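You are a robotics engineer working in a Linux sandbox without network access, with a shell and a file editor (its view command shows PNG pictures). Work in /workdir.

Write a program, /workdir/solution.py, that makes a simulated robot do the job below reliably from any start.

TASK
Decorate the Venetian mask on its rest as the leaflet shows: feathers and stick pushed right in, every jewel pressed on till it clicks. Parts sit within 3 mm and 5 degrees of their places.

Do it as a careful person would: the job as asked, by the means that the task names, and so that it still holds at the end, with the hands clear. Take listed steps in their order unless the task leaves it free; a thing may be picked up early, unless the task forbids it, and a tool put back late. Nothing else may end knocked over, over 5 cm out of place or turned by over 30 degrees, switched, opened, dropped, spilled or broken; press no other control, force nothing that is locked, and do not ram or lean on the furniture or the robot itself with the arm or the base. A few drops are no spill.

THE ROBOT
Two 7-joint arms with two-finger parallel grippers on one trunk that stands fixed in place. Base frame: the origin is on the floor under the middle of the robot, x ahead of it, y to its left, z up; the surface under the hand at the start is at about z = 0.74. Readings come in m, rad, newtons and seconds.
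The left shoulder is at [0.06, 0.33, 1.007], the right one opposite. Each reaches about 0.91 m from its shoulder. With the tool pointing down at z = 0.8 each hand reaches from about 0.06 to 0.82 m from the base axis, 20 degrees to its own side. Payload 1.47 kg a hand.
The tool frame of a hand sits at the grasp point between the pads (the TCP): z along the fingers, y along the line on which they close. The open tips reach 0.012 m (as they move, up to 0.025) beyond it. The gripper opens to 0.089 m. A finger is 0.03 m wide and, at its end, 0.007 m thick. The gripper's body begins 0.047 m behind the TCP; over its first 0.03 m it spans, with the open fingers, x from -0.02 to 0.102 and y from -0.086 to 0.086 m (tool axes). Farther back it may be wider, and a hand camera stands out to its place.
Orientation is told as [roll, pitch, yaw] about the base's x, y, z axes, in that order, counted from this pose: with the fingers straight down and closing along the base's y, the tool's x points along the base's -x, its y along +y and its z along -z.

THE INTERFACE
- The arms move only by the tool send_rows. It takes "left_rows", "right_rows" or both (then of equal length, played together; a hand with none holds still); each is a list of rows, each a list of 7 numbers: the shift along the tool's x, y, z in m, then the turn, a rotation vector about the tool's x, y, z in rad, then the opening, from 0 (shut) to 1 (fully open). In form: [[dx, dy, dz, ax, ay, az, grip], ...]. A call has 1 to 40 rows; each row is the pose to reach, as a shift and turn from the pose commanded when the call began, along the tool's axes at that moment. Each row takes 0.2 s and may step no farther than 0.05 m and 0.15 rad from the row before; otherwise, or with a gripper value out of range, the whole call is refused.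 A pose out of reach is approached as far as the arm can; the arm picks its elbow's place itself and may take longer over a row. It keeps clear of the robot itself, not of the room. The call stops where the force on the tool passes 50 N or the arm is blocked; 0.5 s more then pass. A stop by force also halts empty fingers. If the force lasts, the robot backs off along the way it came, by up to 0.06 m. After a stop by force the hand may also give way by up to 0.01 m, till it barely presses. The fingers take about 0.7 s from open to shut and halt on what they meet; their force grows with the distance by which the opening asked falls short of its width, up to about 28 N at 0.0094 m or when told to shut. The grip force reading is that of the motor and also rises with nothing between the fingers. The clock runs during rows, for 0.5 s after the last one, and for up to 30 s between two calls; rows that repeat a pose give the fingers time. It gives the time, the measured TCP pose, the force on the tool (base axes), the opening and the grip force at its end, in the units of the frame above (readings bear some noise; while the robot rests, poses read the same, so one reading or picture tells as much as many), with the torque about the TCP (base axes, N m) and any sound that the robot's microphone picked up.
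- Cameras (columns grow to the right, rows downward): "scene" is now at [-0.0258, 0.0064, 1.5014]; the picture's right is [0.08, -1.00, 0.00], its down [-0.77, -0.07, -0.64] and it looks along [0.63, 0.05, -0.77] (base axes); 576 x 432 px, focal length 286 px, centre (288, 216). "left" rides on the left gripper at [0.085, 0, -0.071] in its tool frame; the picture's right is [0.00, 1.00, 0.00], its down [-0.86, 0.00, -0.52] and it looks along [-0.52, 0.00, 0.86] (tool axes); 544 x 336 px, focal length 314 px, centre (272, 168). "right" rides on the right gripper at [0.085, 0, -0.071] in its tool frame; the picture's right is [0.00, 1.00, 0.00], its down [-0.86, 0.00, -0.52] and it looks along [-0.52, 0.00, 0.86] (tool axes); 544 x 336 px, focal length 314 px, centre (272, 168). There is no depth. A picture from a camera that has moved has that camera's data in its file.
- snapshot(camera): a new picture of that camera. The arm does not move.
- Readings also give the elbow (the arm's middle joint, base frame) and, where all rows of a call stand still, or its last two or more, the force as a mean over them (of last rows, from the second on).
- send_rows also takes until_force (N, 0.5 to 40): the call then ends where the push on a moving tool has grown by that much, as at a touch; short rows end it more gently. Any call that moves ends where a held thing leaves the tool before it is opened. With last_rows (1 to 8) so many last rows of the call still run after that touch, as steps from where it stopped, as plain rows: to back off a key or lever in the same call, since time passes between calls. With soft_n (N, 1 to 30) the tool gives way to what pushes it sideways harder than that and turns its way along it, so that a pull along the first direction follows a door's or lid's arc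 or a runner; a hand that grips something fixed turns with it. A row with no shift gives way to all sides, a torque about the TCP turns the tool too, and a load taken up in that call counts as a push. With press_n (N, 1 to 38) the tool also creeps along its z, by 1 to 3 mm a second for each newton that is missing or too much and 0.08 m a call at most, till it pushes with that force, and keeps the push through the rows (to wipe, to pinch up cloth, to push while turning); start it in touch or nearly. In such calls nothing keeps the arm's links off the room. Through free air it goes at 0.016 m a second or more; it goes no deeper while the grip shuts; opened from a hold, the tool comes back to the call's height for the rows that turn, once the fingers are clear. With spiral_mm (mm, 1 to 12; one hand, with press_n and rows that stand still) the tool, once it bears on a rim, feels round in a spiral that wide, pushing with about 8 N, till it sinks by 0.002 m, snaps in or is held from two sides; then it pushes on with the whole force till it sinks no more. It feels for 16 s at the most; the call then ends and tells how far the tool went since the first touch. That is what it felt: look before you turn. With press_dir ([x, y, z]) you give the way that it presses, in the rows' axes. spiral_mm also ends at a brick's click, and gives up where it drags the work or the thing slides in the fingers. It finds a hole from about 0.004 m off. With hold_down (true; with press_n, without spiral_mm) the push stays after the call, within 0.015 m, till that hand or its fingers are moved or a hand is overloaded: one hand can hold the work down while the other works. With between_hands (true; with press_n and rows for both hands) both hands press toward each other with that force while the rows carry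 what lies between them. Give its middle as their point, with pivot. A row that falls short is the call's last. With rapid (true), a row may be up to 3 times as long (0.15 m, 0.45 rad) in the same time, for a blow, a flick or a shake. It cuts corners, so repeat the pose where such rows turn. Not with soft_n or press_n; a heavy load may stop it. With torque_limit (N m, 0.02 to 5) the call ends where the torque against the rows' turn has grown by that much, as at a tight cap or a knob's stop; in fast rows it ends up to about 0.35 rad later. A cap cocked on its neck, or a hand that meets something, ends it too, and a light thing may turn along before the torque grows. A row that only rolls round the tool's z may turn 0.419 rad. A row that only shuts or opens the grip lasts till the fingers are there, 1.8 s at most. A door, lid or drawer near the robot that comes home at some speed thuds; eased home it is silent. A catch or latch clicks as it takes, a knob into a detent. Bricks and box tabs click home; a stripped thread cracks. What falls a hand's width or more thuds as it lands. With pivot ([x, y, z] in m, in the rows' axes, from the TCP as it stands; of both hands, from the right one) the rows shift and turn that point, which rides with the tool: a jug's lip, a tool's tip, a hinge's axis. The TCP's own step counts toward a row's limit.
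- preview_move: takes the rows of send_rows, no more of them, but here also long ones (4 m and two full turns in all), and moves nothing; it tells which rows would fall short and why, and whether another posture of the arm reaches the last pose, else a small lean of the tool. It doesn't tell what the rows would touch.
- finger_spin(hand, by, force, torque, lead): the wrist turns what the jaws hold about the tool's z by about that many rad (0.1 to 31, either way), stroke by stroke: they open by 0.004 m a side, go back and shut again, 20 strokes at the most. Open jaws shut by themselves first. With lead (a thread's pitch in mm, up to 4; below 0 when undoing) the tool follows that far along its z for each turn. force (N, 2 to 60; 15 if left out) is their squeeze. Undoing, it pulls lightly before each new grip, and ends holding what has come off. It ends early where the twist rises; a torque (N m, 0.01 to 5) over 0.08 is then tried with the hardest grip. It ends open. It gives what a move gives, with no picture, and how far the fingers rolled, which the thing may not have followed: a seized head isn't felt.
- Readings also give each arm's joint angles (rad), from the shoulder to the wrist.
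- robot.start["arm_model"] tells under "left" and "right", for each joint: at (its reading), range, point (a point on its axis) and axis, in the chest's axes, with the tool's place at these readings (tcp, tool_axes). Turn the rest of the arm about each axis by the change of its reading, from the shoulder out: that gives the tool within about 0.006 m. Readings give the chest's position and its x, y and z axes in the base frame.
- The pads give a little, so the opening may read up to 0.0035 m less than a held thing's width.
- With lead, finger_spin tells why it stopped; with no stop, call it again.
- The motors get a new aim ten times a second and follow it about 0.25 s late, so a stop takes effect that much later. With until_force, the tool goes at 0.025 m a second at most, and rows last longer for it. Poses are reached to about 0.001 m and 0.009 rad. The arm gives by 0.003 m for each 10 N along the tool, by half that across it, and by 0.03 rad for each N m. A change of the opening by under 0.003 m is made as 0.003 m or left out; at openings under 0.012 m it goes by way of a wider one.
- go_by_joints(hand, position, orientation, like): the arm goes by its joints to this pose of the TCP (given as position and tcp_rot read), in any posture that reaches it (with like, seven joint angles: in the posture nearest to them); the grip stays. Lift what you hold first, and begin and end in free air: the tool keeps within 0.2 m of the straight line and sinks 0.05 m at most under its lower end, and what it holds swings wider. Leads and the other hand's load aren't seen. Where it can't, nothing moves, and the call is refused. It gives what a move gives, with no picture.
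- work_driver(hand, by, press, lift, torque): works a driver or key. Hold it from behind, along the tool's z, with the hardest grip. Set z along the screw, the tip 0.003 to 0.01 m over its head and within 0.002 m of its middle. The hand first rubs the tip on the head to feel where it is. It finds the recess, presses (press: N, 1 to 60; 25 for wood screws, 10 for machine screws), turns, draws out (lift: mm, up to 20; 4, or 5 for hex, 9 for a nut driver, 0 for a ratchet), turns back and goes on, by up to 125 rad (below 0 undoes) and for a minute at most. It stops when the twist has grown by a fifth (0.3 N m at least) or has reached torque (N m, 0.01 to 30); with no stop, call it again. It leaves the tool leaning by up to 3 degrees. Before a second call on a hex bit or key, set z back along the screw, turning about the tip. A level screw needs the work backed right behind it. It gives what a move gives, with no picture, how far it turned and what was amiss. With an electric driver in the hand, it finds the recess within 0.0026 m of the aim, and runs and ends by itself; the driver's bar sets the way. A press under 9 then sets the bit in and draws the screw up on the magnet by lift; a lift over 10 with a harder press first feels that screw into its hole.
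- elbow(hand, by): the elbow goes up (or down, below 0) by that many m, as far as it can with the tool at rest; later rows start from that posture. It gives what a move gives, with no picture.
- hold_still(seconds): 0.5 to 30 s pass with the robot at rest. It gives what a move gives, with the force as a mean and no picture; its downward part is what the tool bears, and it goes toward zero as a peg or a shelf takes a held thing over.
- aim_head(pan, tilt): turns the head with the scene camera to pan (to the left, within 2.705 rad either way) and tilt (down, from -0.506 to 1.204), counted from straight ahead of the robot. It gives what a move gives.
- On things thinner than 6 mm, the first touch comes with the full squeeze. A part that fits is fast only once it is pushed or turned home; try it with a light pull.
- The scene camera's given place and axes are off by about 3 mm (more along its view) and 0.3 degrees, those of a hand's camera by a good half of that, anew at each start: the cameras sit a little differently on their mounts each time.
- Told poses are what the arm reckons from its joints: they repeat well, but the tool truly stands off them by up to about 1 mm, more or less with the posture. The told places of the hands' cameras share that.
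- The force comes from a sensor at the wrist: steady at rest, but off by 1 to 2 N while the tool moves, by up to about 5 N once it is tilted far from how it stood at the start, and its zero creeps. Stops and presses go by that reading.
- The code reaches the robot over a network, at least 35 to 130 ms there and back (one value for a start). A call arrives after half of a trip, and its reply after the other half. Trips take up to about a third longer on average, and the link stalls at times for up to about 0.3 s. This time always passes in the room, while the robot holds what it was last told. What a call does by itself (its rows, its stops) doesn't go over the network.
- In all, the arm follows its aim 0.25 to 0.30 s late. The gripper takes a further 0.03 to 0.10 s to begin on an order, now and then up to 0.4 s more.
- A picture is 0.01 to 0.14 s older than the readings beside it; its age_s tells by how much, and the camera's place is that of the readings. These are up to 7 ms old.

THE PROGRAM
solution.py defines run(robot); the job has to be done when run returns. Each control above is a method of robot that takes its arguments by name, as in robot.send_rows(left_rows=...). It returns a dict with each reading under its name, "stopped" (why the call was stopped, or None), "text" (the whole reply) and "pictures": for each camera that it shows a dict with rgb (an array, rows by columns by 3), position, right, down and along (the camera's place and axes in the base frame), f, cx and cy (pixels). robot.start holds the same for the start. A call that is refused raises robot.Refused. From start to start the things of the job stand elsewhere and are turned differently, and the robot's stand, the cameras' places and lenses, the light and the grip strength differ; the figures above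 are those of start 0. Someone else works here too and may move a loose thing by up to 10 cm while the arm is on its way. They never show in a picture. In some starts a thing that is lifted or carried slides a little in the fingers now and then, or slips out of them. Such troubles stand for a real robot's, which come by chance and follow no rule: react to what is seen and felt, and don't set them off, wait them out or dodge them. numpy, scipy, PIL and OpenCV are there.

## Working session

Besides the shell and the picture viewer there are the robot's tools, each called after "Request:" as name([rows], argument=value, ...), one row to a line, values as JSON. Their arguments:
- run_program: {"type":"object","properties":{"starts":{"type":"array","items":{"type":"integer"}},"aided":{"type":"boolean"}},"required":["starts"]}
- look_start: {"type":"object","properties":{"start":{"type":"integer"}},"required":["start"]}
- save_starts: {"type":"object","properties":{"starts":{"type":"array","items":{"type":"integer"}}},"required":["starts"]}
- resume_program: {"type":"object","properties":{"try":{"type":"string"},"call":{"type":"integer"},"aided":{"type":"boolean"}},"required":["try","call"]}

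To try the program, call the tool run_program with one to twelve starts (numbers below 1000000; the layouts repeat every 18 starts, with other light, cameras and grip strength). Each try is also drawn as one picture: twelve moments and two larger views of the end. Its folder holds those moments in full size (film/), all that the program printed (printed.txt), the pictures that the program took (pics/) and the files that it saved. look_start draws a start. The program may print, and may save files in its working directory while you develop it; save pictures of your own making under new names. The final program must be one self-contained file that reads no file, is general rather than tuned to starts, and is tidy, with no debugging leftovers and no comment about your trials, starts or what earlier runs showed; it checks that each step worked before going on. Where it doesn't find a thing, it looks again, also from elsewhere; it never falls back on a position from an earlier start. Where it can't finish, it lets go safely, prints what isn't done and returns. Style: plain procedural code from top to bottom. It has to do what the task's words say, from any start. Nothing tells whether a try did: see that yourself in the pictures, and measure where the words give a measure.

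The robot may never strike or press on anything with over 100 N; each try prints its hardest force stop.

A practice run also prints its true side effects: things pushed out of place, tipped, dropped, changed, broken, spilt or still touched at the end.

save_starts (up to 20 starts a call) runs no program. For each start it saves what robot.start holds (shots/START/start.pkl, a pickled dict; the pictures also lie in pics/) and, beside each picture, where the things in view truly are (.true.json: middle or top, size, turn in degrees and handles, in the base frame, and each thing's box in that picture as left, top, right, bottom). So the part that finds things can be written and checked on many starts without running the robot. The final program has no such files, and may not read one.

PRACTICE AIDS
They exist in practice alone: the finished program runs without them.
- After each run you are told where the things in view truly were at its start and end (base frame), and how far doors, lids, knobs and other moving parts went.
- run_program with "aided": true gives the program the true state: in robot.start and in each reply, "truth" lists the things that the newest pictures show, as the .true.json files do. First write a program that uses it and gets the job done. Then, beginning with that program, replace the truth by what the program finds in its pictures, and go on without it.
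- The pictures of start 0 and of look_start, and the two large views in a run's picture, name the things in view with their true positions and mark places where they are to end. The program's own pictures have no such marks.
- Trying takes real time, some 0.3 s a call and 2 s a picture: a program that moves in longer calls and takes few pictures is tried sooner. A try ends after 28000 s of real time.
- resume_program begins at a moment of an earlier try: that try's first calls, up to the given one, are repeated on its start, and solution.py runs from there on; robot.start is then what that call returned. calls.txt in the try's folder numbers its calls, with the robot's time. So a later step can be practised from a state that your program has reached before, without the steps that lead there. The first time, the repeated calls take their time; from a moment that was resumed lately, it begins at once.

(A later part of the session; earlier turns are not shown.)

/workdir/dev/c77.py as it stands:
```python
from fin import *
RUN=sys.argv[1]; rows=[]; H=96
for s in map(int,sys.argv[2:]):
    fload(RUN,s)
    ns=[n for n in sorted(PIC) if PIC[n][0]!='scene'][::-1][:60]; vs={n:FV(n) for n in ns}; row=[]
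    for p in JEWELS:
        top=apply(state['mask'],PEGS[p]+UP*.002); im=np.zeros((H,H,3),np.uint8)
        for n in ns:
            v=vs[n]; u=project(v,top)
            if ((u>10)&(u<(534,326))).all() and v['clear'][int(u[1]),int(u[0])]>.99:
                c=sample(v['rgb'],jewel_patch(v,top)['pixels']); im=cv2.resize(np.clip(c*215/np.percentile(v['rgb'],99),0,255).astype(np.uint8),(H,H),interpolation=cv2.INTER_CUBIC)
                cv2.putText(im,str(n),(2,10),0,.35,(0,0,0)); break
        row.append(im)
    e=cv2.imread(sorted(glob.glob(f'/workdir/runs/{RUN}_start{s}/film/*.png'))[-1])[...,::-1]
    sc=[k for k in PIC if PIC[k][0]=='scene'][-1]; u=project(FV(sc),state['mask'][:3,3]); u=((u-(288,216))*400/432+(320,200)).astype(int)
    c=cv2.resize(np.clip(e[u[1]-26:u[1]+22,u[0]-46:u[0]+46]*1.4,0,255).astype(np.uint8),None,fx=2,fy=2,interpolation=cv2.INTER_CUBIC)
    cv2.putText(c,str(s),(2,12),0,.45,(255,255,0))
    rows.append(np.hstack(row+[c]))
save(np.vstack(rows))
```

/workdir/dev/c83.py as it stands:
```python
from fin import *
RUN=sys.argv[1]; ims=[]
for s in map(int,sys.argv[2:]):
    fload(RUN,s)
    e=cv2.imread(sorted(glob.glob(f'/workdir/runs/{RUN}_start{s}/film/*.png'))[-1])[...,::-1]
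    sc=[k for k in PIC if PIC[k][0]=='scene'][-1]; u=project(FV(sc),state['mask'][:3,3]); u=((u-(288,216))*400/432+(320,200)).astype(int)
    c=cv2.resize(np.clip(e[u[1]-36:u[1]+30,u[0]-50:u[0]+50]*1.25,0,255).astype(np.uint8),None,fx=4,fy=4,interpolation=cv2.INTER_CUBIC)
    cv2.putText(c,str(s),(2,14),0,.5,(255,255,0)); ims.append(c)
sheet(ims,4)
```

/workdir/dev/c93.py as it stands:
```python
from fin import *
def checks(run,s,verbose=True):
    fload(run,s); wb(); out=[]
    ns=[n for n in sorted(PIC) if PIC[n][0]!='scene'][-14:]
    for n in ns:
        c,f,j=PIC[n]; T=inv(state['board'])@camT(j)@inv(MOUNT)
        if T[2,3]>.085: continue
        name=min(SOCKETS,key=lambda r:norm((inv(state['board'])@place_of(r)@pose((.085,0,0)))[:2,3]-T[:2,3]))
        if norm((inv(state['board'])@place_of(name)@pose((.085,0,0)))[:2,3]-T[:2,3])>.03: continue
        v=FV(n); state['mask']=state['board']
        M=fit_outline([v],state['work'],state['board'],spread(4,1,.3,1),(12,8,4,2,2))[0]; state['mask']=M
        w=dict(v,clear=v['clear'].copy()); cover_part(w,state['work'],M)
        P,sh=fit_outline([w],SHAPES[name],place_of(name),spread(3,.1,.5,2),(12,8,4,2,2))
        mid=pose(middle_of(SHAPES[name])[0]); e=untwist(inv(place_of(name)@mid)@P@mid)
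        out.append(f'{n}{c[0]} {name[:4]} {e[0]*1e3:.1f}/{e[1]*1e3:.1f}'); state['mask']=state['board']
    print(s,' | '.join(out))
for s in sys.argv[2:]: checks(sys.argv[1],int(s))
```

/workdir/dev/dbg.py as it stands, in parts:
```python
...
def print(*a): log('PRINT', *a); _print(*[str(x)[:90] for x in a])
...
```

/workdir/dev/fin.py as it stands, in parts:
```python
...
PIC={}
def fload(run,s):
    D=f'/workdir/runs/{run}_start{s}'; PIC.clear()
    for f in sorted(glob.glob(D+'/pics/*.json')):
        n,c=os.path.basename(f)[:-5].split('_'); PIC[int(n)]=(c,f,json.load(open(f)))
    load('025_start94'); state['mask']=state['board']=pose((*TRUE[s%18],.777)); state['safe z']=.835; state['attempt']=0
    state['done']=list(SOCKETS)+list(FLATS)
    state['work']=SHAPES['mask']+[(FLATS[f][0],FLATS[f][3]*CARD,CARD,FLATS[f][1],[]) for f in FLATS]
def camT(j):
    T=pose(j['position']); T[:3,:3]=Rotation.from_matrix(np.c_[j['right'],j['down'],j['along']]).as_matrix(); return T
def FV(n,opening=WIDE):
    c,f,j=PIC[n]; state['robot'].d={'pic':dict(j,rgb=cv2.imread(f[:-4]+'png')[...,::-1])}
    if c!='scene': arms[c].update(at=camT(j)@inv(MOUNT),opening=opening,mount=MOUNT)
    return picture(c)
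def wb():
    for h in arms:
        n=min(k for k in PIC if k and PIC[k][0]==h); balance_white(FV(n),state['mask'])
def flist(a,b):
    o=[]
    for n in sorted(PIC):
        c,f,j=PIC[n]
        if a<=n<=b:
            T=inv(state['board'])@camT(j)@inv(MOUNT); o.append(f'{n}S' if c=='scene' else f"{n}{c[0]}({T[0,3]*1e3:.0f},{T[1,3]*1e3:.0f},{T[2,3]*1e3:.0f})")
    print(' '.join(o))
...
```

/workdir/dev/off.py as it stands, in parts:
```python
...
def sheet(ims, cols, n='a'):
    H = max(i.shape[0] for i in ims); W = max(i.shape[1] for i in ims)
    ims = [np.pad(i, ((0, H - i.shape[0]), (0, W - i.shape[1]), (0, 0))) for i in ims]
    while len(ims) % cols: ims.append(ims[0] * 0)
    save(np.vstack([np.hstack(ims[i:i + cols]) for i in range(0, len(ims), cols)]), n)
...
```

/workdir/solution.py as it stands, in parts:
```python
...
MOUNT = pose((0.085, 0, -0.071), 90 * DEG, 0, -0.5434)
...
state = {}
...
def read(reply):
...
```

Request:
run_program(starts=[378,379,380,381,382,383,384,385,386,387,388,389])

```text
start 378: the program ran to its end; ended at 996 s after 533 calls; force stops 0; side effects: none; picture: runs/052_start378/film.png
truly, at the start (base frame, m): lilac crown middle [0.563, 0.46, 0.761], turned -90.0 degrees; pink petal middle [0.566, 0.328, 0.761], turned -90.0 degrees; left yellow brow middle [0.444, 0.465, 0.761], turned -90.0 degrees; left pink frill middle [0.466, 0.335, 0.761], turned -90.0 degrees; right yellow brow middle [0.428, -0.205, 0.761], turned -90.0 degrees; right pink frill middle [0.426, -0.075, 0.761], turned -90.0 degrees; purple feather middle [0.606, -0.148, 0.765], turned -180.0 degrees; orange feather middle [0.552, -0.205, 0.765], turned -180.0 degrees; teal feather middle [0.498, -0.148, 0.765], turned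 -180.0 degrees; gold stick middle [0.333, -0.181, 0.765], turned -180.0 degrees; red jewel middle [0.363, 0.192, 0.758], turned -90.0 degrees; white pearl stud middle [0.301, 0.413, 0.758], turned 91.0 degrees; green jewel middle [0.363, 0.237, 0.757], turned -90.0 degrees; green jewel middle [0.306, 0.222, 0.757], turned -80.0 degrees; blue jewel middle [0.363, 0.282, 0.757], turned -90.0 degrees; blue jewel middle [0.297, 0.308, 0.757], turned -141.0 degrees
truly, at the end (base frame, m): lilac crown middle [0.52, 0.131, 0.779], turned -90.0 degrees; pink petal middle [0.505, 0.131, 0.783], turned -90.0 degrees; left yellow brow middle [0.481, 0.199, 0.779], turned -90.0 degrees; left pink frill middle [0.436, 0.23, 0.779], turned -91.0 degrees; right yellow brow middle [0.481, 0.064, 0.779], turned -91.0 degrees; right pink frill middle [0.436, 0.032, 0.779], turned -90.0 degrees; purple feather middle [0.579, 0.209, 0.763], turned -56.0 degrees; orange feather middle [0.603, 0.131, 0.763], turned -90.0 degrees; teal feather middle [0.579, 0.053, 0.763], turned -124.0 degrees; gold stick middle [0.374, -0.003, 0.762], turned 122.0 degrees; teal jewel middle [0.439, 0.033, 0.788], turned -135.0 degrees; red tape gun middle [0.487, -0.636, 0.769], turned 10.0 degrees; brown carton left bottom flap middle [0.408, -0.81, 0.748], turned to 0.0 degrees (shut 90.0, open 0.0); brown carton front bottom flap middle [0.404, -0.845, 0.742], turned to 0.0 degrees (shut 90.0, open 0.0); brown carton left wall middle [0.493, -0.81, 0.748], turned to 2.0 degrees (shut 90.0, open 0.0); brown carton middle [0.493, -0.845, 0.742], turned -90.0 degrees
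truly, parts that move: brown carton left bottom flap turns from 90 (shut) to 0 (open) degrees: 0 at the start, 0 to 0 on the way, 0 at the end; brown carton front bottom flap turns from 90 (shut) to 0 (open) degrees: 0 at the start, 0 to 0 on the way, 0 at the end; brown carton left wall turns from 90 (shut) to 0 (open) degrees: 2 at the start, 2 to 2 on the way, 2 at the end; brown carton left top flap turns from 90 (shut) to 0 (open) degrees: 0 at the start, 0 to 0 on the way, 0 at the end
The mask is decorated.

start 379: the program ran to its end; ended at 1131 s after 574 calls; force stops 0; side effects: none; picture: runs/052_start379/film.png
truly, at the start (base frame, m): lilac crown middle [0.513, 0.26, 0.761], turned -90.0 degrees; pink petal middle [0.516, 0.128, 0.761], turned -90.0 degrees; left yellow brow middle [0.394, 0.265, 0.761], turned -90.0 degrees; left pink frill middle [0.416, 0.135, 0.761], turned -90.0 degrees; right yellow brow middle [0.378, -0.405, 0.761], turned -90.0 degrees; right pink frill middle [0.376, -0.275, 0.761], turned -90.0 degrees; purple feather middle [0.556, -0.348, 0.765], turned -180.0 degrees; orange feather middle [0.502, -0.405, 0.765], turned -180.0 degrees; teal feather middle [0.448, -0.348, 0.765], turned -180.0 degrees; gold stick middle [0.283, -0.381, 0.765], turned -180.0 degrees; red jewel middle [0.313, -0.008, 0.758], turned -90.0 degrees; card mask middle [0.427, -0.07, 0.774], turned -90.0 degrees; mask work board middle [0.408, -0.07, 0.758], turned -90.0 degrees; mask leaflet middle [0.794, 0.026, 0.873], turned -102.0 degrees
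truly, at the end (base frame, m): lilac crown middle [0.469, -0.069, 0.779], turned -90.0 degrees; pink petal middle [0.455, -0.069, 0.783], turned -90.0 degrees; left yellow brow middle [0.431, -0.001, 0.779], turned -90.0 degrees; left pink frill middle [0.386, 0.03, 0.779], turned -89.0 degrees; right yellow brow middle [0.43, -0.137, 0.779], turned -90.0 degrees; right pink frill middle [0.386, -0.169, 0.779], turned -90.0 degrees; purple feather middle [0.528, 0.009, 0.763], turned -56.0 degrees; orange feather middle [0.553, -0.069, 0.763], turned -90.0 degrees; teal feather middle [0.529, -0.147, 0.763], turned -124.0 degrees; gold stick middle [0.324, -0.202, 0.762], turned 122.0 degrees; blue jewel middle [0.45, 0.022, 0.788], turned -145.0 degrees; folded teal t-shirt middle [0.563, -0.604, 0.771], turned -89.0 degrees; red tape gun middle [0.437, -0.836, 0.769], turned 10.0 degrees; folded teal t-shirt middle [0.573, -0.6, 0.75], turned -91.0 degrees
left cheek: its jewel was not found
The mask is decorated.

start 380: the program ran to its end; ended at 1001 s after 540 calls; force stops 0; side effects: none; picture: runs/052_start380/film.png
truly, at the start (base frame, m): lilac crown middle [0.613, 0.31, 0.761], turned -90.0 degrees; pink petal middle [0.616, 0.178, 0.761], turned -90.0 degrees; left yellow brow middle [0.494, 0.315, 0.761], turned -90.0 degrees; left pink frill middle [0.516, 0.185, 0.761], turned -90.0 degrees; right yellow brow middle [0.478, -0.355, 0.761], turned -90.0 degrees; right pink frill middle [0.476, -0.225, 0.761], turned -90.0 degrees; purple feather middle [0.656, -0.298, 0.765], turned -180.0 degrees; orange feather middle [0.602, -0.355, 0.765], turned -180.0 degrees; teal feather middle [0.548, -0.298, 0.765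], turned -180.0 degrees; gold stick middle [0.383, -0.331, 0.765], turned -180.0 degrees; red jewel middle [0.413, 0.042, 0.758], turned -90.0 degrees; green jewel middle [0.39, 0.091, 0.757], turned 25.0 degrees; blue jewel middle [0.413, 0.132, 0.757], turned -90.0 degrees; blue jewel middle [0.392, 0.19, 0.757], turned -90.0 degrees; teal jewel middle [0.426, 0.334, 0.757], turned -41.0 degrees; card mask middle [0.527, -0.02, 0.774], turned -90.0 degrees
truly, at the end (base frame, m): lilac crown middle [0.569, -0.02, 0.779], turned -90.0 degrees; pink petal middle [0.554, -0.019, 0.783], turned -90.0 degrees; left yellow brow middle [0.53, 0.048, 0.779], turned -89.0 degrees; left pink frill middle [0.484, 0.08, 0.779], turned -90.0 degrees; right yellow brow middle [0.53, -0.086, 0.779], turned -90.0 degrees; right pink frill middle [0.485, -0.119, 0.779], turned -90.0 degrees; purple feather middle [0.628, 0.058, 0.763], turned -56.0 degrees; orange feather middle [0.652, -0.02, 0.763], turned -90.0 degrees; teal feather middle [0.628, -0.097, 0.763], turned -124.0 degrees; gold stick middle [0.423, -0.152, 0.762], turned 121.0 degrees; blue jewel middle [0.549, 0.071, 0.788], turned 163.0 degrees; red tape gun middle [0.537, -0.786, 0.769], turned 10.0 degrees; folded teal t-shirt middle [0.663, -0.554, 0.771], turned -89.0 degrees; folded teal t-shirt middle [0.673, -0.55, 0.75], turned -91.0 degrees
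The mask is decorated.

start 381: the program ran to its end; ended at 1043 s after 560 calls; force stops 0; side effects: none; picture: runs/052_start381/film.png
truly, at the start (base frame, m): lilac crown middle [0.613, 0.26, 0.761], turned -90.0 degrees; pink petal middle [0.616, 0.128, 0.761], turned -90.0 degrees; left yellow brow middle [0.494, 0.265, 0.761], turned -90.0 degrees; left pink frill middle [0.516, 0.135, 0.761], turned -90.0 degrees; right yellow brow middle [0.478, -0.405, 0.761], turned -90.0 degrees; right pink frill middle [0.476, -0.275, 0.761], turned -90.0 degrees; purple feather middle [0.656, -0.348, 0.765], turned -180.0 degrees; orange feather middle [0.602, -0.405, 0.765], turned -180.0 degrees; teal feather middle [0.548, -0.348, 0.765], turned -180.0 degrees; gold stick middle [0.383, -0.381, 0.765], turned -180.0 degrees; red jewel middle [0.413, -0.008, 0.758], turned -90.0 degrees; white pearl stud middle [0.369, -0.281, 0.758], turned -122.0 degrees; green jewel middle [0.413, 0.037, 0.757], turned -90.0 degrees; green jewel middle [0.31, 0.013, 0.746], turned 23.0 degrees; blue jewel middle [0.413, 0.082, 0.757], turned -90.0 degrees; blue jewel middle [0.319, 0.074, 0.746], turned 124.0 degrees
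truly, at the end (base frame, m): lilac crown middle [0.57, -0.07, 0.779], turned -90.0 degrees; pink petal middle [0.555, -0.07, 0.783], turned -90.0 degrees; left yellow brow middle [0.53, -0.002, 0.779], turned -90.0 degrees; left pink frill middle [0.485, 0.03, 0.779], turned -90.0 degrees; right yellow brow middle [0.53, -0.137, 0.779], turned -90.0 degrees; right pink frill middle [0.486, -0.169, 0.779], turned -89.0 degrees; purple feather middle [0.629, 0.007, 0.763], turned -57.0 degrees; orange feather middle [0.652, -0.07, 0.763], turned -91.0 degrees; teal feather middle [0.628, -0.148, 0.763], turned -124.0 degrees; gold stick middle [0.423, -0.203, 0.762], turned 122.0 degrees; red tape gun middle [0.537, -0.836, 0.769], turned 10.0 degrees; folded teal t-shirt middle [0.663, -0.604, 0.771], turned -89.0 degrees; folded teal t-shirt middle [0.673, -0.6, 0.75], turned -91.0 degrees
The mask is decorated.

start 382: the program ran to its end; ended at 1116 s after 620 calls; force stops 0; side effects: none; picture: runs/052_start382/film.png
truly, at the start (base frame, m): lilac crown middle [0.563, 0.41, 0.761], turned -90.0 degrees; pink petal middle [0.566, 0.278, 0.761], turned -90.0 degrees; left yellow brow middle [0.444, 0.415, 0.761], turned -90.0 degrees; left pink frill middle [0.466, 0.285, 0.761], turned -90.0 degrees; right yellow brow middle [0.428, -0.255, 0.761], turned -90.0 degrees; right pink frill middle [0.426, -0.125, 0.761], turned -90.0 degrees; purple feather middle [0.606, -0.198, 0.765], turned -180.0 degrees; orange feather middle [0.552, -0.255, 0.765], turned -180.0 degrees; teal feather middle [0.498, -0.198, 0.765], turned -180.0 degrees; gold stick middle [0.333, -0.231, 0.765], turned -180.0 degrees; red jewel middle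 [0.363, 0.142, 0.758], turned -90.0 degrees; green jewel middle [0.363, 0.187, 0.757], turned -90.0 degrees; blue jewel middle [0.353, 0.219, 0.757], turned 131.0 degrees; blue jewel middle [0.353, 0.286, 0.757], turned 77.0 degrees; teal jewel middle [0.355, 0.396, 0.757], turned -131.0 degrees; card mask middle [0.477, 0.08, 0.774], turned -90.0 degrees
truly, at the end (base frame, m): lilac crown middle [0.519, 0.082, 0.779], turned -90.0 degrees; pink petal middle [0.505, 0.081, 0.783], turned -90.0 degrees; left yellow brow middle [0.48, 0.149, 0.779], turned -90.0 degrees; left pink frill middle [0.435, 0.18, 0.779], turned -89.0 degrees; right yellow brow middle [0.48, 0.014, 0.779], turned -90.0 degrees; right pink frill middle [0.435, -0.019, 0.779], turned -91.0 degrees; purple feather middle [0.578, 0.159, 0.763], turned -56.0 degrees; orange feather middle [0.602, 0.081, 0.763], turned -90.0 degrees; teal feather middle [0.578, 0.003, 0.763], turned -124.0 degrees; gold stick middle [0.373, -0.051, 0.762], turned 121.0 degrees; red tape gun middle [0.487, -0.686, 0.769], turned 10.0 degrees; brown carton left bottom flap middle [0.408, -0.86, 0.748], turned to 0.0 degrees (shut 90.0, open 0.0); brown carton front bottom flap middle [0.405, -0.895, 0.742], turned to 0.0 degrees (shut 90.0, open 0.0); brown carton left wall middle [0.493, -0.86, 0.748], turned to 2.0 degrees (shut 90.0, open 0.0); folded teal t-shirt middle [0.613, -0.454, 0.771], turned -89.0 degrees; folded teal t-shirt middle [0.623, -0.45, 0.75], turned -91.0 degrees
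truly, parts that move: brown carton left bottom flap turns from 90 (shut) to 0 (open) degrees: 0 at the start, 0 to 0 on the way, 0 at the end; brown carton front bottom flap turns from 90 (shut) to 0 (open) degrees: 0 at the start, 0 to 0 on the way, 0 at the end; brown carton left wall turns from 90 (shut) to 0 (open) degrees: 2 at the start, 2 to 2 on the way, 2 at the end
The mask is decorated.

start 383: the program ran to its end; ended at 1103 s after 597 calls; force stops 0; side effects: none; picture: runs/052_start383/film.png
truly, at the start (base frame, m): lilac crown middle [0.663, 0.36, 0.761], turned -90.0 degrees; pink petal middle [0.666, 0.228, 0.761], turned -90.0 degrees; left yellow brow middle [0.544, 0.365, 0.761], turned -90.0 degrees; left pink frill middle [0.566, 0.235, 0.761], turned -90.0 degrees; right yellow brow middle [0.528, -0.305, 0.761], turned -90.0 degrees; right pink frill middle [0.526, -0.175, 0.761], turned -90.0 degrees; purple feather middle [0.706, -0.248, 0.765], turned 180.0 degrees; orange feather middle [0.652, -0.305, 0.765], turned 180.0 degrees; teal feather middle [0.598, -0.248, 0.765], turned 180.0 degrees; gold stick middle [0.433, -0.281, 0.765], turned -180.0 degrees; red jewel middle [0.463, 0.092, 0.758], turned -90.0 degrees; white pearl stud middle [0.452, 0.315, 0.758], turned 90.0 degrees; green jewel middle [0.463, 0.137, 0.757], turned -90.0 degrees; green jewel middle [0.418, 0.137, 0.757], turned -90.0 degrees; blue jewel middle [0.463, 0.182, 0.757], turned -90.0 degrees; blue jewel middle [0.369, 0.177, 0.746], turned -32.0 degrees
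truly, at the end (base frame, m): lilac crown middle [0.618, 0.03, 0.779], turned -90.0 degrees; pink petal middle [0.604, 0.03, 0.783], turned -90.0 degrees; left yellow brow middle [0.58, 0.097, 0.779], turned -90.0 degrees; left pink frill middle [0.535, 0.13, 0.779], turned -89.0 degrees; right yellow brow middle [0.58, -0.037, 0.779], turned -90.0 degrees; right pink frill middle [0.535, -0.069, 0.779], turned -91.0 degrees; purple feather middle [0.678, 0.108, 0.763], turned -56.0 degrees; orange feather middle [0.702, 0.03, 0.763], turned -90.0 degrees; teal feather middle [0.678, -0.048, 0.763], turned -124.0 degrees; gold stick middle [0.473, -0.103, 0.762], turned 122.0 degrees; red tape gun middle [0.587, -0.736, 0.769], turned 10.0 degrees
The mask is decorated.

start 384: the program ran to its end; ended at 1069 s after 566 calls; force stops 0; side effects: none; picture: runs/052_start384/film.png
truly, at the start (base frame, m): lilac crown middle [0.613, 0.36, 0.761], turned -90.0 degrees; pink petal middle [0.616, 0.228, 0.761], turned -90.0 degrees; left yellow brow middle [0.494, 0.365, 0.761], turned -90.0 degrees; left pink frill middle [0.516, 0.235, 0.761], turned -90.0 degrees; right yellow brow middle [0.478, -0.305, 0.761], turned -90.0 degrees; right pink frill middle [0.476, -0.175, 0.761], turned -90.0 degrees; purple feather middle [0.656, -0.248, 0.765], turned -180.0 degrees; orange feather middle [0.602, -0.305, 0.765], turned -180.0 degrees; teal feather middle [0.548, -0.248, 0.765], turned -180.0 degrees; gold stick middle [0.383, -0.281, 0.765], turned -180.0 degrees; red jewel middle [0.413, 0.092, 0.758], turned -90.0 degrees; white pearl stud middle [0.307, -0.039, 0.747], turned -142.0 degrees; green jewel middle [0.413,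 0.137, 0.757], turned -90.0 degrees; green jewel middle [0.307, 0.104, 0.746], turned 164.0 degrees; blue jewel middle [0.413, 0.182, 0.757], turned -90.0 degrees; blue jewel middle [0.378, 0.174, 0.757], turned 86.0 degrees
truly, at the end (base frame, m): lilac crown middle [0.57, 0.031, 0.779], turned -91.0 degrees; pink petal middle [0.555, 0.031, 0.783], turned -91.0 degrees; left yellow brow middle [0.531, 0.099, 0.779], turned -90.0 degrees; left pink frill middle [0.486, 0.131, 0.779], turned -90.0 degrees; right yellow brow middle [0.53, -0.036, 0.779], turned -91.0 degrees; right pink frill middle [0.485, -0.068, 0.779], turned -90.0 degrees; purple feather middle [0.629, 0.109, 0.763], turned -56.0 degrees; orange feather middle [0.652, 0.03, 0.763], turned -91.0 degrees; teal feather middle [0.628, -0.047, 0.763], turned -124.0 degrees; gold stick middle [0.423, -0.102, 0.762], turned 122.0 degrees; red tape gun middle [0.537, -0.736, 0.769], turned 10.0 degrees; brown carton left bottom flap middle [0.458, -0.91, 0.748], turned to 0.0 degrees (shut 90.0, open 0.0); folded teal t-shirt middle [0.663, -0.504, 0.771], turned -89.0 degrees
truly, parts that move: brown carton left bottom flap turns from 90 (shut) to 0 (open) degrees: 0 at the start, 0 to 0 on the way, 0 at the end
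The mask is decorated.

start 385: the program ran to its end; ended at 1093 s after 563 calls; force stops 0; side effects: none; picture: runs/052_start385/film.png
truly, at the start (base frame, m): lilac crown middle [0.663, 0.36, 0.761], turned -90.0 degrees; pink petal middle [0.666, 0.228, 0.761], turned -90.0 degrees; left yellow brow middle [0.544, 0.365, 0.761], turned -90.0 degrees; left pink frill middle [0.566, 0.235, 0.761], turned -90.0 degrees; right yellow brow middle [0.528, -0.305, 0.761], turned -90.0 degrees; right pink frill middle [0.526, -0.175, 0.761], turned -90.0 degrees; purple feather middle [0.706, -0.248, 0.765], turned -180.0 degrees; orange feather middle [0.652, -0.305, 0.765], turned -180.0 degrees; teal feather middle [0.598, -0.248, 0.765], turned -180.0 degrees; gold stick middle [0.433, -0.281, 0.765], turned -180.0 degrees; red jewel middle [0.446, 0.054, 0.758], turned -111.0 degrees; white pearl stud middle [0.375, -0.017, 0.747], turned 1.0 degrees; green jewel middle [0.463, 0.137, 0.757], turned -90.0 degrees; green jewel middle [0.39, 0.149, 0.757], turned 50.0 degrees; blue jewel middle [0.463, 0.182, 0.757], turned -90.0 degrees; blue jewel middle [0.375, 0.186, 0.746], turned 21.0 degrees
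truly, at the end (base frame, m): lilac crown middle [0.62, 0.031, 0.779], turned -90.0 degrees; pink petal middle [0.604, 0.03, 0.783], turned -91.0 degrees; left yellow brow middle [0.58, 0.098, 0.779], turned -89.0 degrees; left pink frill middle [0.536, 0.129, 0.779], turned -89.0 degrees; right yellow brow middle [0.581, -0.037, 0.779], turned -90.0 degrees; right pink frill middle [0.536, -0.069, 0.779], turned -89.0 degrees; purple feather middle [0.678, 0.109, 0.763], turned -55.0 degrees; orange feather middle [0.702, 0.031, 0.763], turned -89.0 degrees; teal feather middle [0.679, -0.047, 0.763], turned -123.0 degrees; gold stick middle [0.474, -0.104, 0.762], turned 123.0 degrees; red tape gun middle [0.587, -0.736, 0.769], turned 10.0 degrees
The mask is decorated.

start 386: the program ran to its end; ended at 946 s after 506 calls; force stops 0; side effects: none; picture: runs/052_start386/film.png
truly, at the start (base frame, m): lilac crown middle [0.613, 0.36, 0.761], turned -90.0 degrees; pink petal middle [0.616, 0.228, 0.761], turned -90.0 degrees; left yellow brow middle [0.494, 0.365, 0.761], turned -90.0 degrees; left pink frill middle [0.516, 0.235, 0.761], turned -90.0 degrees; right yellow brow middle [0.478, -0.305, 0.761], turned -90.0 degrees; right pink frill middle [0.476, -0.175, 0.761], turned -90.0 degrees; purple feather middle [0.656, -0.248, 0.765], turned -180.0 degrees; orange feather middle [0.602, -0.305, 0.765], turned -180.0 degrees; teal feather middle [0.548, -0.248, 0.765], turned -180.0 degrees; gold stick middle [0.383, -0.281, 0.765], turned -180.0 degrees; red jewel middle [0.413, 0.092, 0.758], turned -90.0 degrees; white pearl stud middle [0.382, 0.038, 0.758], turned -109.0 degrees; green jewel middle [0.413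, 0.137, 0.757], turned -90.0 degrees; green jewel middle [0.372, 0.114, 0.757], turned -102.0 degrees; blue jewel middle [0.413, 0.182, 0.757], turned -90.0 degrees; blue jewel middle [0.368, 0.182, 0.757], turned -90.0 degrees
truly, at the end (base frame, m): lilac crown middle [0.57, 0.03, 0.779], turned -90.0 degrees; pink petal middle [0.554, 0.03, 0.783], turned -90.0 degrees; left yellow brow middle [0.53, 0.098, 0.779], turned -90.0 degrees; left pink frill middle [0.485, 0.13, 0.779], turned -89.0 degrees; right yellow brow middle [0.53, -0.037, 0.779], turned -90.0 degrees; right pink frill middle [0.486, -0.069, 0.779], turned -90.0 degrees; purple feather middle [0.628, 0.109, 0.763], turned -56.0 degrees; orange feather middle [0.652, 0.031, 0.763], turned -90.0 degrees; teal feather middle [0.628, -0.048, 0.763], turned -124.0 degrees; gold stick middle [0.423, -0.103, 0.762], turned 122.0 degrees; red jewel middle [0.546, 0.03, 0.793], turned -90.0 degrees; red tape gun middle [0.537, -0.736, 0.769], turned 10.0 degrees; brown carton left bottom flap middle [0.458, -0.91, 0.748], turned to 0.0 degrees (shut 90.0, open 0.0); folded teal t-shirt middle [0.663, -0.504, 0.771], turned -89.0 degrees
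truly, parts that move: brown carton left bottom flap turns from 90 (shut) to 0 (open) degrees: 0 at the start, 0 to 0 on the way, 0 at the end
The mask is decorated.

start 387: the program ran to its end; ended at 1157 s after 612 calls; force stops 0; side effects: none; picture: runs/052_start387/film.png
truly, at the start (base frame, m): lilac crown middle [0.563, 0.41, 0.761], turned -90.0 degrees; pink petal middle [0.566, 0.278, 0.761], turned -90.0 degrees; left yellow brow middle [0.444, 0.415, 0.761], turned -90.0 degrees; left pink frill middle [0.466, 0.285, 0.761], turned -90.0 degrees; right yellow brow middle [0.428, -0.255, 0.761], turned -90.0 degrees; right pink frill middle [0.426, -0.125, 0.761], turned -90.0 degrees; purple feather middle [0.606, -0.198, 0.765], turned 180.0 degrees; orange feather middle [0.552, -0.255, 0.765], turned 180.0 degrees; teal feather middle [0.498, -0.198, 0.765], turned 180.0 degrees; gold stick middle [0.333, -0.231, 0.765], turned -180.0 degrees; red jewel middle [0.336, 0.141, 0.758], turned -29.0 degrees; green jewel middle [0.365, 0.205, 0.757], turned -93.0 degrees; blue jewel middle [0.333, 0.246, 0.757], turned 11.0 degrees; blue jewel middle [0.375, 0.297, 0.757], turned -43.0 degrees; teal jewel middle [0.376, 0.374, 0.757], turned -49.0 degrees; card mask middle [0.477, 0.08, 0.774], turned -90.0 degrees
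truly, at the end (base frame, m): lilac crown middle [0.52, 0.081, 0.779], turned -91.0 degrees; pink petal middle [0.505, 0.081, 0.783], turned -90.0 degrees; left yellow brow middle [0.481, 0.149, 0.779], turned -90.0 degrees; left pink frill middle [0.437, 0.18, 0.779], turned -90.0 degrees; right yellow brow middle [0.48, 0.013, 0.779], turned -90.0 degrees; right pink frill middle [0.436, -0.019, 0.779], turned -89.0 degrees; purple feather middle [0.579, 0.158, 0.763], turned -56.0 degrees; orange feather middle [0.602, 0.08, 0.763], turned -90.0 degrees; teal feather middle [0.578, 0.003, 0.763], turned -124.0 degrees; gold stick middle [0.374, -0.052, 0.762], turned 122.0 degrees; red tape gun middle [0.487, -0.686, 0.769], turned 10.0 degrees; brown carton left bottom flap middle [0.408, -0.86, 0.748], turned to 0.0 degrees (shut 90.0, open 0.0); brown carton front bottom flap middle [0.404, -0.895, 0.742], turned to 0.0 degrees (shut 90.0, open 0.0); brown carton left wall middle [0.493, -0.86, 0.748], turned to 2.0 degrees (shut 90.0, open 0.0); folded teal t-shirt middle [0.613, -0.455, 0.771], turned -89.0 degrees; folded teal t-shirt middle [0.623, -0.451, 0.75], turned -91.0 degrees
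truly, parts that move: brown carton left bottom flap turns from 90 (shut) to 0 (open) degrees: 0 at the start, 0 to 0 on the way, 0 at the end; brown carton front bottom flap turns from 90 (shut) to 0 (open) degrees: 0 at the start, 0 to 0 on the way, 0 at the end; brown carton left wall turns from 90 (shut) to 0 (open) degrees: 2 at the start, 2 to 2 on the way, 2 at the end
lower middle: the jewel has been moved
The mask is decorated.

start 388: the program ran to its end; ended at 1144 s after 591 calls; force stops 0; side effects: none; picture: runs/052_start388/film.png
truly, at the start (base frame, m): lilac crown middle [0.663, 0.26, 0.761], turned -90.0 degrees; pink petal middle [0.666, 0.128, 0.761], turned -90.0 degrees; left yellow brow middle [0.544, 0.265, 0.761], turned -90.0 degrees; left pink frill middle [0.566, 0.135, 0.761], turned -90.0 degrees; right yellow brow middle [0.528, -0.405, 0.761], turned -90.0 degrees; right pink frill middle [0.526, -0.275, 0.761], turned -90.0 degrees; purple feather middle [0.706, -0.348, 0.765], turned -180.0 degrees; orange feather middle [0.652, -0.405, 0.765], turned -180.0 degrees; teal feather middle [0.598, -0.348, 0.765], turned -180.0 degrees; gold stick middle [0.433, -0.381, 0.765], turned -180.0 degrees; red jewel middle [0.463, -0.008, 0.758], turned -90.0 degrees; white pearl stud middle [0.368, 0.211, 0.747], turned 100.0 degrees; green jewel middle [0.463, 0.037, 0.757], turned -90.0 degrees; green jewel middle [0.418, 0.037, 0.757], turned -90.0 degrees; blue jewel middle [0.463, 0.082, 0.757], turned -90.0 degrees; blue jewel middle [0.402, 0.109, 0.757], turned -58.0 degrees
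truly, at the end (base frame, m): lilac crown middle [0.619, -0.07, 0.779], turned -90.0 degrees; pink petal middle [0.604, -0.069, 0.783], turned -90.0 degrees; left yellow brow middle [0.58, -0.003, 0.779], turned -89.0 degrees; left pink frill middle [0.535, 0.03, 0.779], turned -89.0 degrees; right yellow brow middle [0.58, -0.137, 0.779], turned -91.0 degrees; right pink frill middle [0.536, -0.169, 0.779], turned -91.0 degrees; purple feather middle [0.678, 0.008, 0.763], turned -56.0 degrees; orange feather middle [0.702, -0.071, 0.763], turned -91.0 degrees; teal feather middle [0.677, -0.149, 0.763], turned -125.0 degrees; gold stick middle [0.473, -0.202, 0.762], turned 121.0 degrees
The mask is decorated.

start 389: the program ran to its end; ended at 928 s after 520 calls; force stops 0; side effects: none; picture: runs/052_start389/film.png
truly, at the start (base frame, m): lilac crown middle [0.613, 0.26, 0.761], turned -90.0 degrees; pink petal middle [0.616, 0.128, 0.761], turned -90.0 degrees; left yellow brow middle [0.494, 0.265, 0.761], turned -90.0 degrees; left pink frill middle [0.516, 0.135, 0.761], turned -90.0 degrees; right yellow brow middle [0.478, -0.405, 0.761], turned -90.0 degrees; right pink frill middle [0.476, -0.275, 0.761], turned -90.0 degrees; purple feather middle [0.656, -0.348, 0.765], turned -180.0 degrees; orange feather middle [0.602, -0.405, 0.765], turned -180.0 degrees; teal feather middle [0.548, -0.348, 0.765], turned -180.0 degrees; gold stick middle [0.383, -0.381, 0.765], turned -180.0 degrees; red jewel middle [0.418, -0.042, 0.758], turned 56.0 degrees; white pearl stud middle [0.383, -0.069, 0.758], turned 19.0 degrees; green jewel middle [0.413, 0.037, 0.757], turned -90.0 degrees; blue jewel middle [0.413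, 0.082, 0.757], turned -90.0 degrees; blue jewel middle [0.444, 0.148, 0.757], turned -33.0 degrees; teal jewel middle [0.419, 0.205, 0.757], turned 77.0 degrees
truly, at the end (base frame, m): lilac crown middle [0.57, -0.069, 0.779], turned -91.0 degrees; pink petal middle [0.555, -0.069, 0.783], turned -90.0 degrees; left yellow brow middle [0.531, -0.001, 0.779], turned -91.0 degrees; left pink frill middle [0.486, 0.031, 0.779], turned -89.0 degrees; right yellow brow middle [0.531, -0.137, 0.779], turned -90.0 degrees; right pink frill middle [0.485, -0.169, 0.779], turned -91.0 degrees; purple feather middle [0.629, 0.008, 0.763], turned -57.0 degrees; orange feather middle [0.654, -0.07, 0.763], turned -91.0 degrees; teal feather middle [0.628, -0.147, 0.763], turned -124.0 degrees; gold stick middle [0.423, -0.202, 0.762], turned 122.0 degrees; blue jewel middle [0.551, 0.022, 0.788], turned -117.0 degrees; red tape gun middle [0.537, -0.836, 0.769], turned 10.0 degrees; folded teal t-shirt middle [0.663, -0.604, 0.771], turned -89.0 degrees; folded teal t-shirt middle [0.673, -0.6, 0.75], turned -91.0 degrees
The mask is decorated.
```

```bash
cd /workdir/dev; python3 c93.py 052 378 379 380 381 382 383 384 385 386 387 388 389; python3 c83.py 052 378 379 380 381 382 383 384 385 386 387 388 389; cp ../pics/a.png ../pics/ends052.png; python3 c77.py 052 378 379 380 381 382 383 384 385 386 387 388 389; cmp ../solution.py final_052.py && echo same
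```

```text
378 537l purp 1.8/0.4 | 547l purp 0.5/0.1 | 551l oran 1.6/-1.9 | 561l oran 1.2/-0.2 | 565r teal 1.4/2.1 | 574r teal 0.8/0.2 | 577l stic 2.6/-0.6 | 586l stic 0.2/0.2
379 585l purp 1.0/-1.0 | 594l purp 0.9/0.2 | 598r oran 1.2/-0.6 | 608r oran 0.9/-0.4 | 610r teal 1.4/1.2 | 619r teal 1.1/-0.1 | 621r stic 3.0/0.5 | 630r stic -0.1/0.4
380 540l purp 2.2/-0.2 | 549l purp 0.9/0.2 | 553r oran 1.4/-0.2 | 563r oran 0.8/-0.2 | 565r teal 1.6/0.6 | 574r teal 1.7/-0.2 | 583r teal 1.1/-0.2 | 585r stic 2.8/0.1 | 595r stic -0.3/-0.6
381 571l purp 1.4/0.9 | 580l purp 0.8/-0.8 | 584r oran 0.5/0.5 | 594r oran 0.4/-0.4 | 596r teal 1.3/1.0 | 605r teal 0.8/-0.2 | 607r stic 3.6/-0.9 | 616r stic 0.3/-0.6
382 605l purp 1.2/0.4 | 614l purp 0.7/0.3 | 616l oran 0.6/0.4 | 625l oran 0.4/0.0 | 628r teal 1.7/0.3 | 638r teal 1.5/-0.1 | 647r teal 1.5/-0.0 | 656r teal 1.5/-0.1 | 665r teal 1.5/0.0 | 668r stic 4.5/1.6 | 677r stic 0.8/0.3
383 554l purp 1.4/0.2 | 563l purp 1.4/0.1 | 573l purp 1.5/0.1 | 582l purp 1.4/0.2 | 591l purp 1.5/-0.0 | 593l oran 2.5/-0.4 | 603l oran 1.3/0.2 | 612l oran 1.8/0.2 | 621l oran 1.3/-0.0 | 630l oran 1.3/0.0 | 634r teal 2.7/0.9 | 643r teal 1.3/0.1 | 645r stic 3.9/0.7 | 654r stic 0.4/1.1
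384 568l purp 1.1/0.7 | 577l purp 0.7/0.4 | 580l oran 0.9/-0.2 | 589l oran 1.5/-0.3 | 598l oran 0.9/-0.2 | 601r teal 1.5/-0.8 | 611r teal 1.3/0.3 | 613r stic 4.4/0.5 | 622r stic 0.4/0.5
385 576l purp 1.9/-0.9 | 585l purp 0.8/0.4 | 587l oran 0.6/0.0 | 596l oran 0.4/0.2 | 599r teal 1.4/0.8 | 609r teal 0.7/-0.0 | 611r stic 3.5/-1.5 | 620r stic 0.5/-0.8
386 514l purp 0.7/-0.2 | 523l purp 0.5/0.3 | 526l oran -0.0/-1.0 | 535l oran 0.1/-0.1 | 538r teal 0.8/-0.8 | 548r teal 0.9/-0.2 | 550r stic 3.2/-1.1 | 559r stic 0.6/-0.7
387 621l purp 0.7/1.2 | 630l purp 0.5/0.2 | 634l oran 0.6/0.7 | 645l oran 0.5/0.0 | 648r teal 1.1/0.2 | 657r teal 1.0/0.0 | 659r stic 2.2/-0.7 | 668r stic -0.5/-1.9
388 553l purp 1.7/1.2 | 562l purp 1.4/-1.3 | 572l purp 1.8/0.0 | 581l purp 1.5/0.3 | 590l purp 1.3/0.4 | 600l purp 1.3/0.3 | 609l purp 1.5/0.3 | 613r oran 0.7/1.0 | 624r oran 0.2/-0.8 | 628r teal 1.3/2.5 | 637r teal 0.7/-0.7 | 639r stic 2.7/1.4 | 649r stic -1.6/-0.4
389 529l purp 1.4/1.3 | 538l purp 0.6/0.0 | 542r oran 0.6/1.3 | 552r oran 1.3/-0.2 | 554r teal 0.9/-0.9 | 563r teal 0.7/-0.1 | 565r stic 1.0/0.4 | 574r stic -1.1/0.2
same
```

View /workdir/pics/a.png

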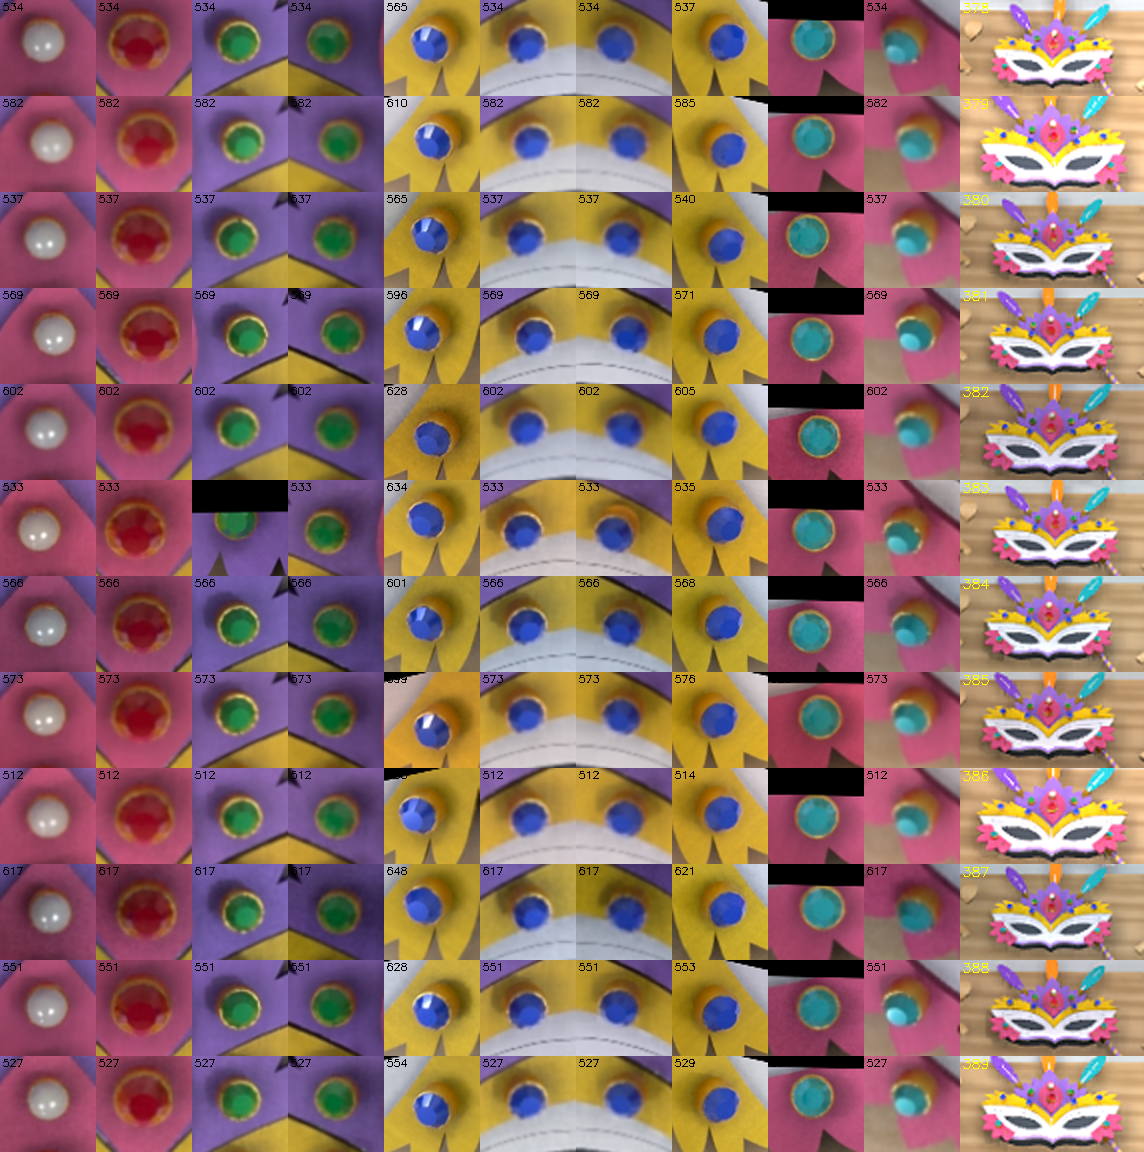

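View /workdir/pics/ends052.png

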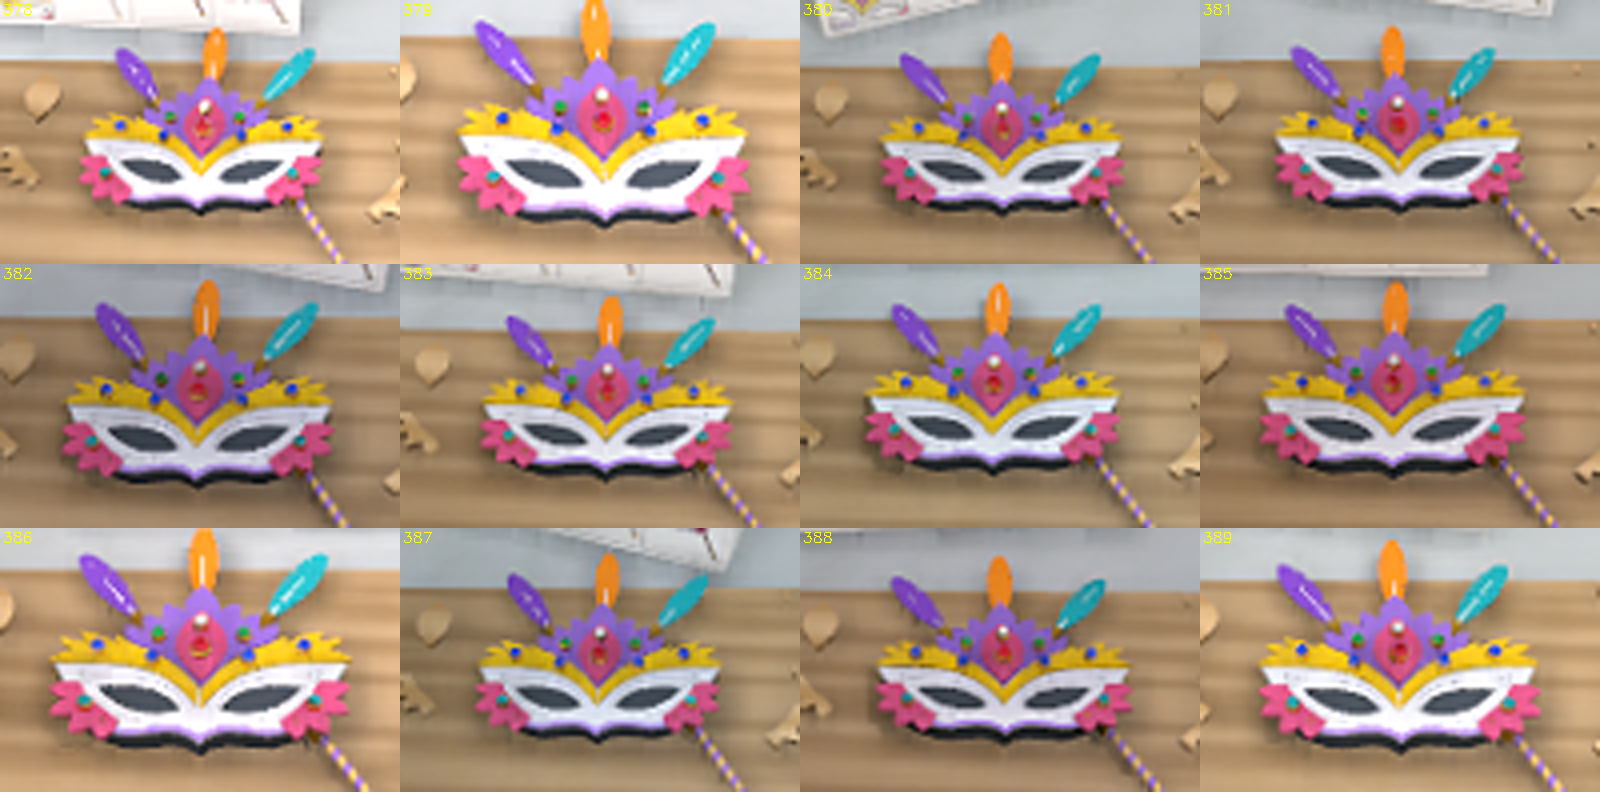

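```bash
cd /workdir/dev; python3 - <<'E'
from fin import *
fload('052',379); wb(); flist(480,585)
ns=[n for n in sorted(PIC) if 480<n<585 and PIC[n][0]!='scene']
def at(n): return (inv(state['board'])@camT(PIC[n][2])@inv(MOUNT))[:3,3]*1e3
a=[n for n in ns if norm(at(n)[:2]-(-123,119))<12 and at(n)[2]>110]
ims=[]
for n in (a[:1]+a[-1:]+ns[-6:-5])[:3]:
    im=np.clip(FV(n)['rgb']*1.2,0,255).astype(np.uint8); cv2.putText(im,f'379/{n}',(5,15),0,.5,(255,255,0)); ims.append(im)
while len(ims)<3: ims.append(np.zeros((336,544,3),np.uint8))
fload('052',387); wb(); flist(240,340)
sheet(ims,3)
E
cd /workdir; grep -n -i -E "trial|start [0-9]|debug|earlier run|TODO|truth" solution.py; grep -n "print(" solution.py; grep -n -E "^(import|from) " solution.py; python3 -m pyflakes solution.py 2>&1 | head -3; python3 -c "import ast;ast.parse(open('solution.py').read());print('ok')"
```

```text
482l(-132,235,23) 490l(-35,-103,52) 503l(-280,255,56) 505l(-199,394,57) 507l(-125,121,132) 511l(-125,270,132) 513l(-10,171,163) 516l(-92,431,232) 518l(-124,-79,131) 521r(-9,-169,161) 524l(85,271,201) 526l(70,1,201) 529l(59,430,232) 533r(-123,-279,132) 535r(87,-269,202) 537r(-88,-429,232) 539r(62,-429,232) 548r(-9,170,162) 550r(-124,120,132) 555l(-203,396,57) 557l(-282,258,58) 560l(-209,304,13) 568l(-40,111,51) 582l(2,2,115) 585l(101,80,57)
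244r(-51,-97,43) 250r(-52,-97,58) 254l(90,152,66) 256l(89,196,28) 264l(28,-0,42) 269l(28,-0,43) 275l(28,-1,59) 277l(-251,225,57) 279l(-252,385,57) 282l(-206,-57,58) 284l(-207,-217,58) 287l(-169,-134,24) 295l(39,-0,56) 303l(-251,225,61) 305l(-251,385,59) 307l(-181,131,58) 309l(-181,-29,58) 312l(-149,61,24) 315l(-126,119,132) 317l(-196,61,58) 319l(-195,-99,59) 323l(-155,-13,24) 331l(11,-1,57)
1216:def footprint(G, width):
1244:        crowding = ramp(room(footprint(G, width)[None]), 4 * MM, 0).mean()
1258:    points = np.vstack([edge, *inside, fingers, footprint(*grip_of(name))])
1273:    place = bare_place(hand, name, T, footprint(inv(T) @ G, width)) if home is T else home
1789:            print(f'{name}: {trouble}')
1816:    print('Not done: ' + '; '.join(undone) if undone else 'The mask is decorated.')
7:from contextlib import suppress
9:import cv2
10:import numpy as np
11:from numpy.linalg import inv, norm
12:from scipy.spatial.transform import Rotation
python3.13: No module named pyflakes
ok
```

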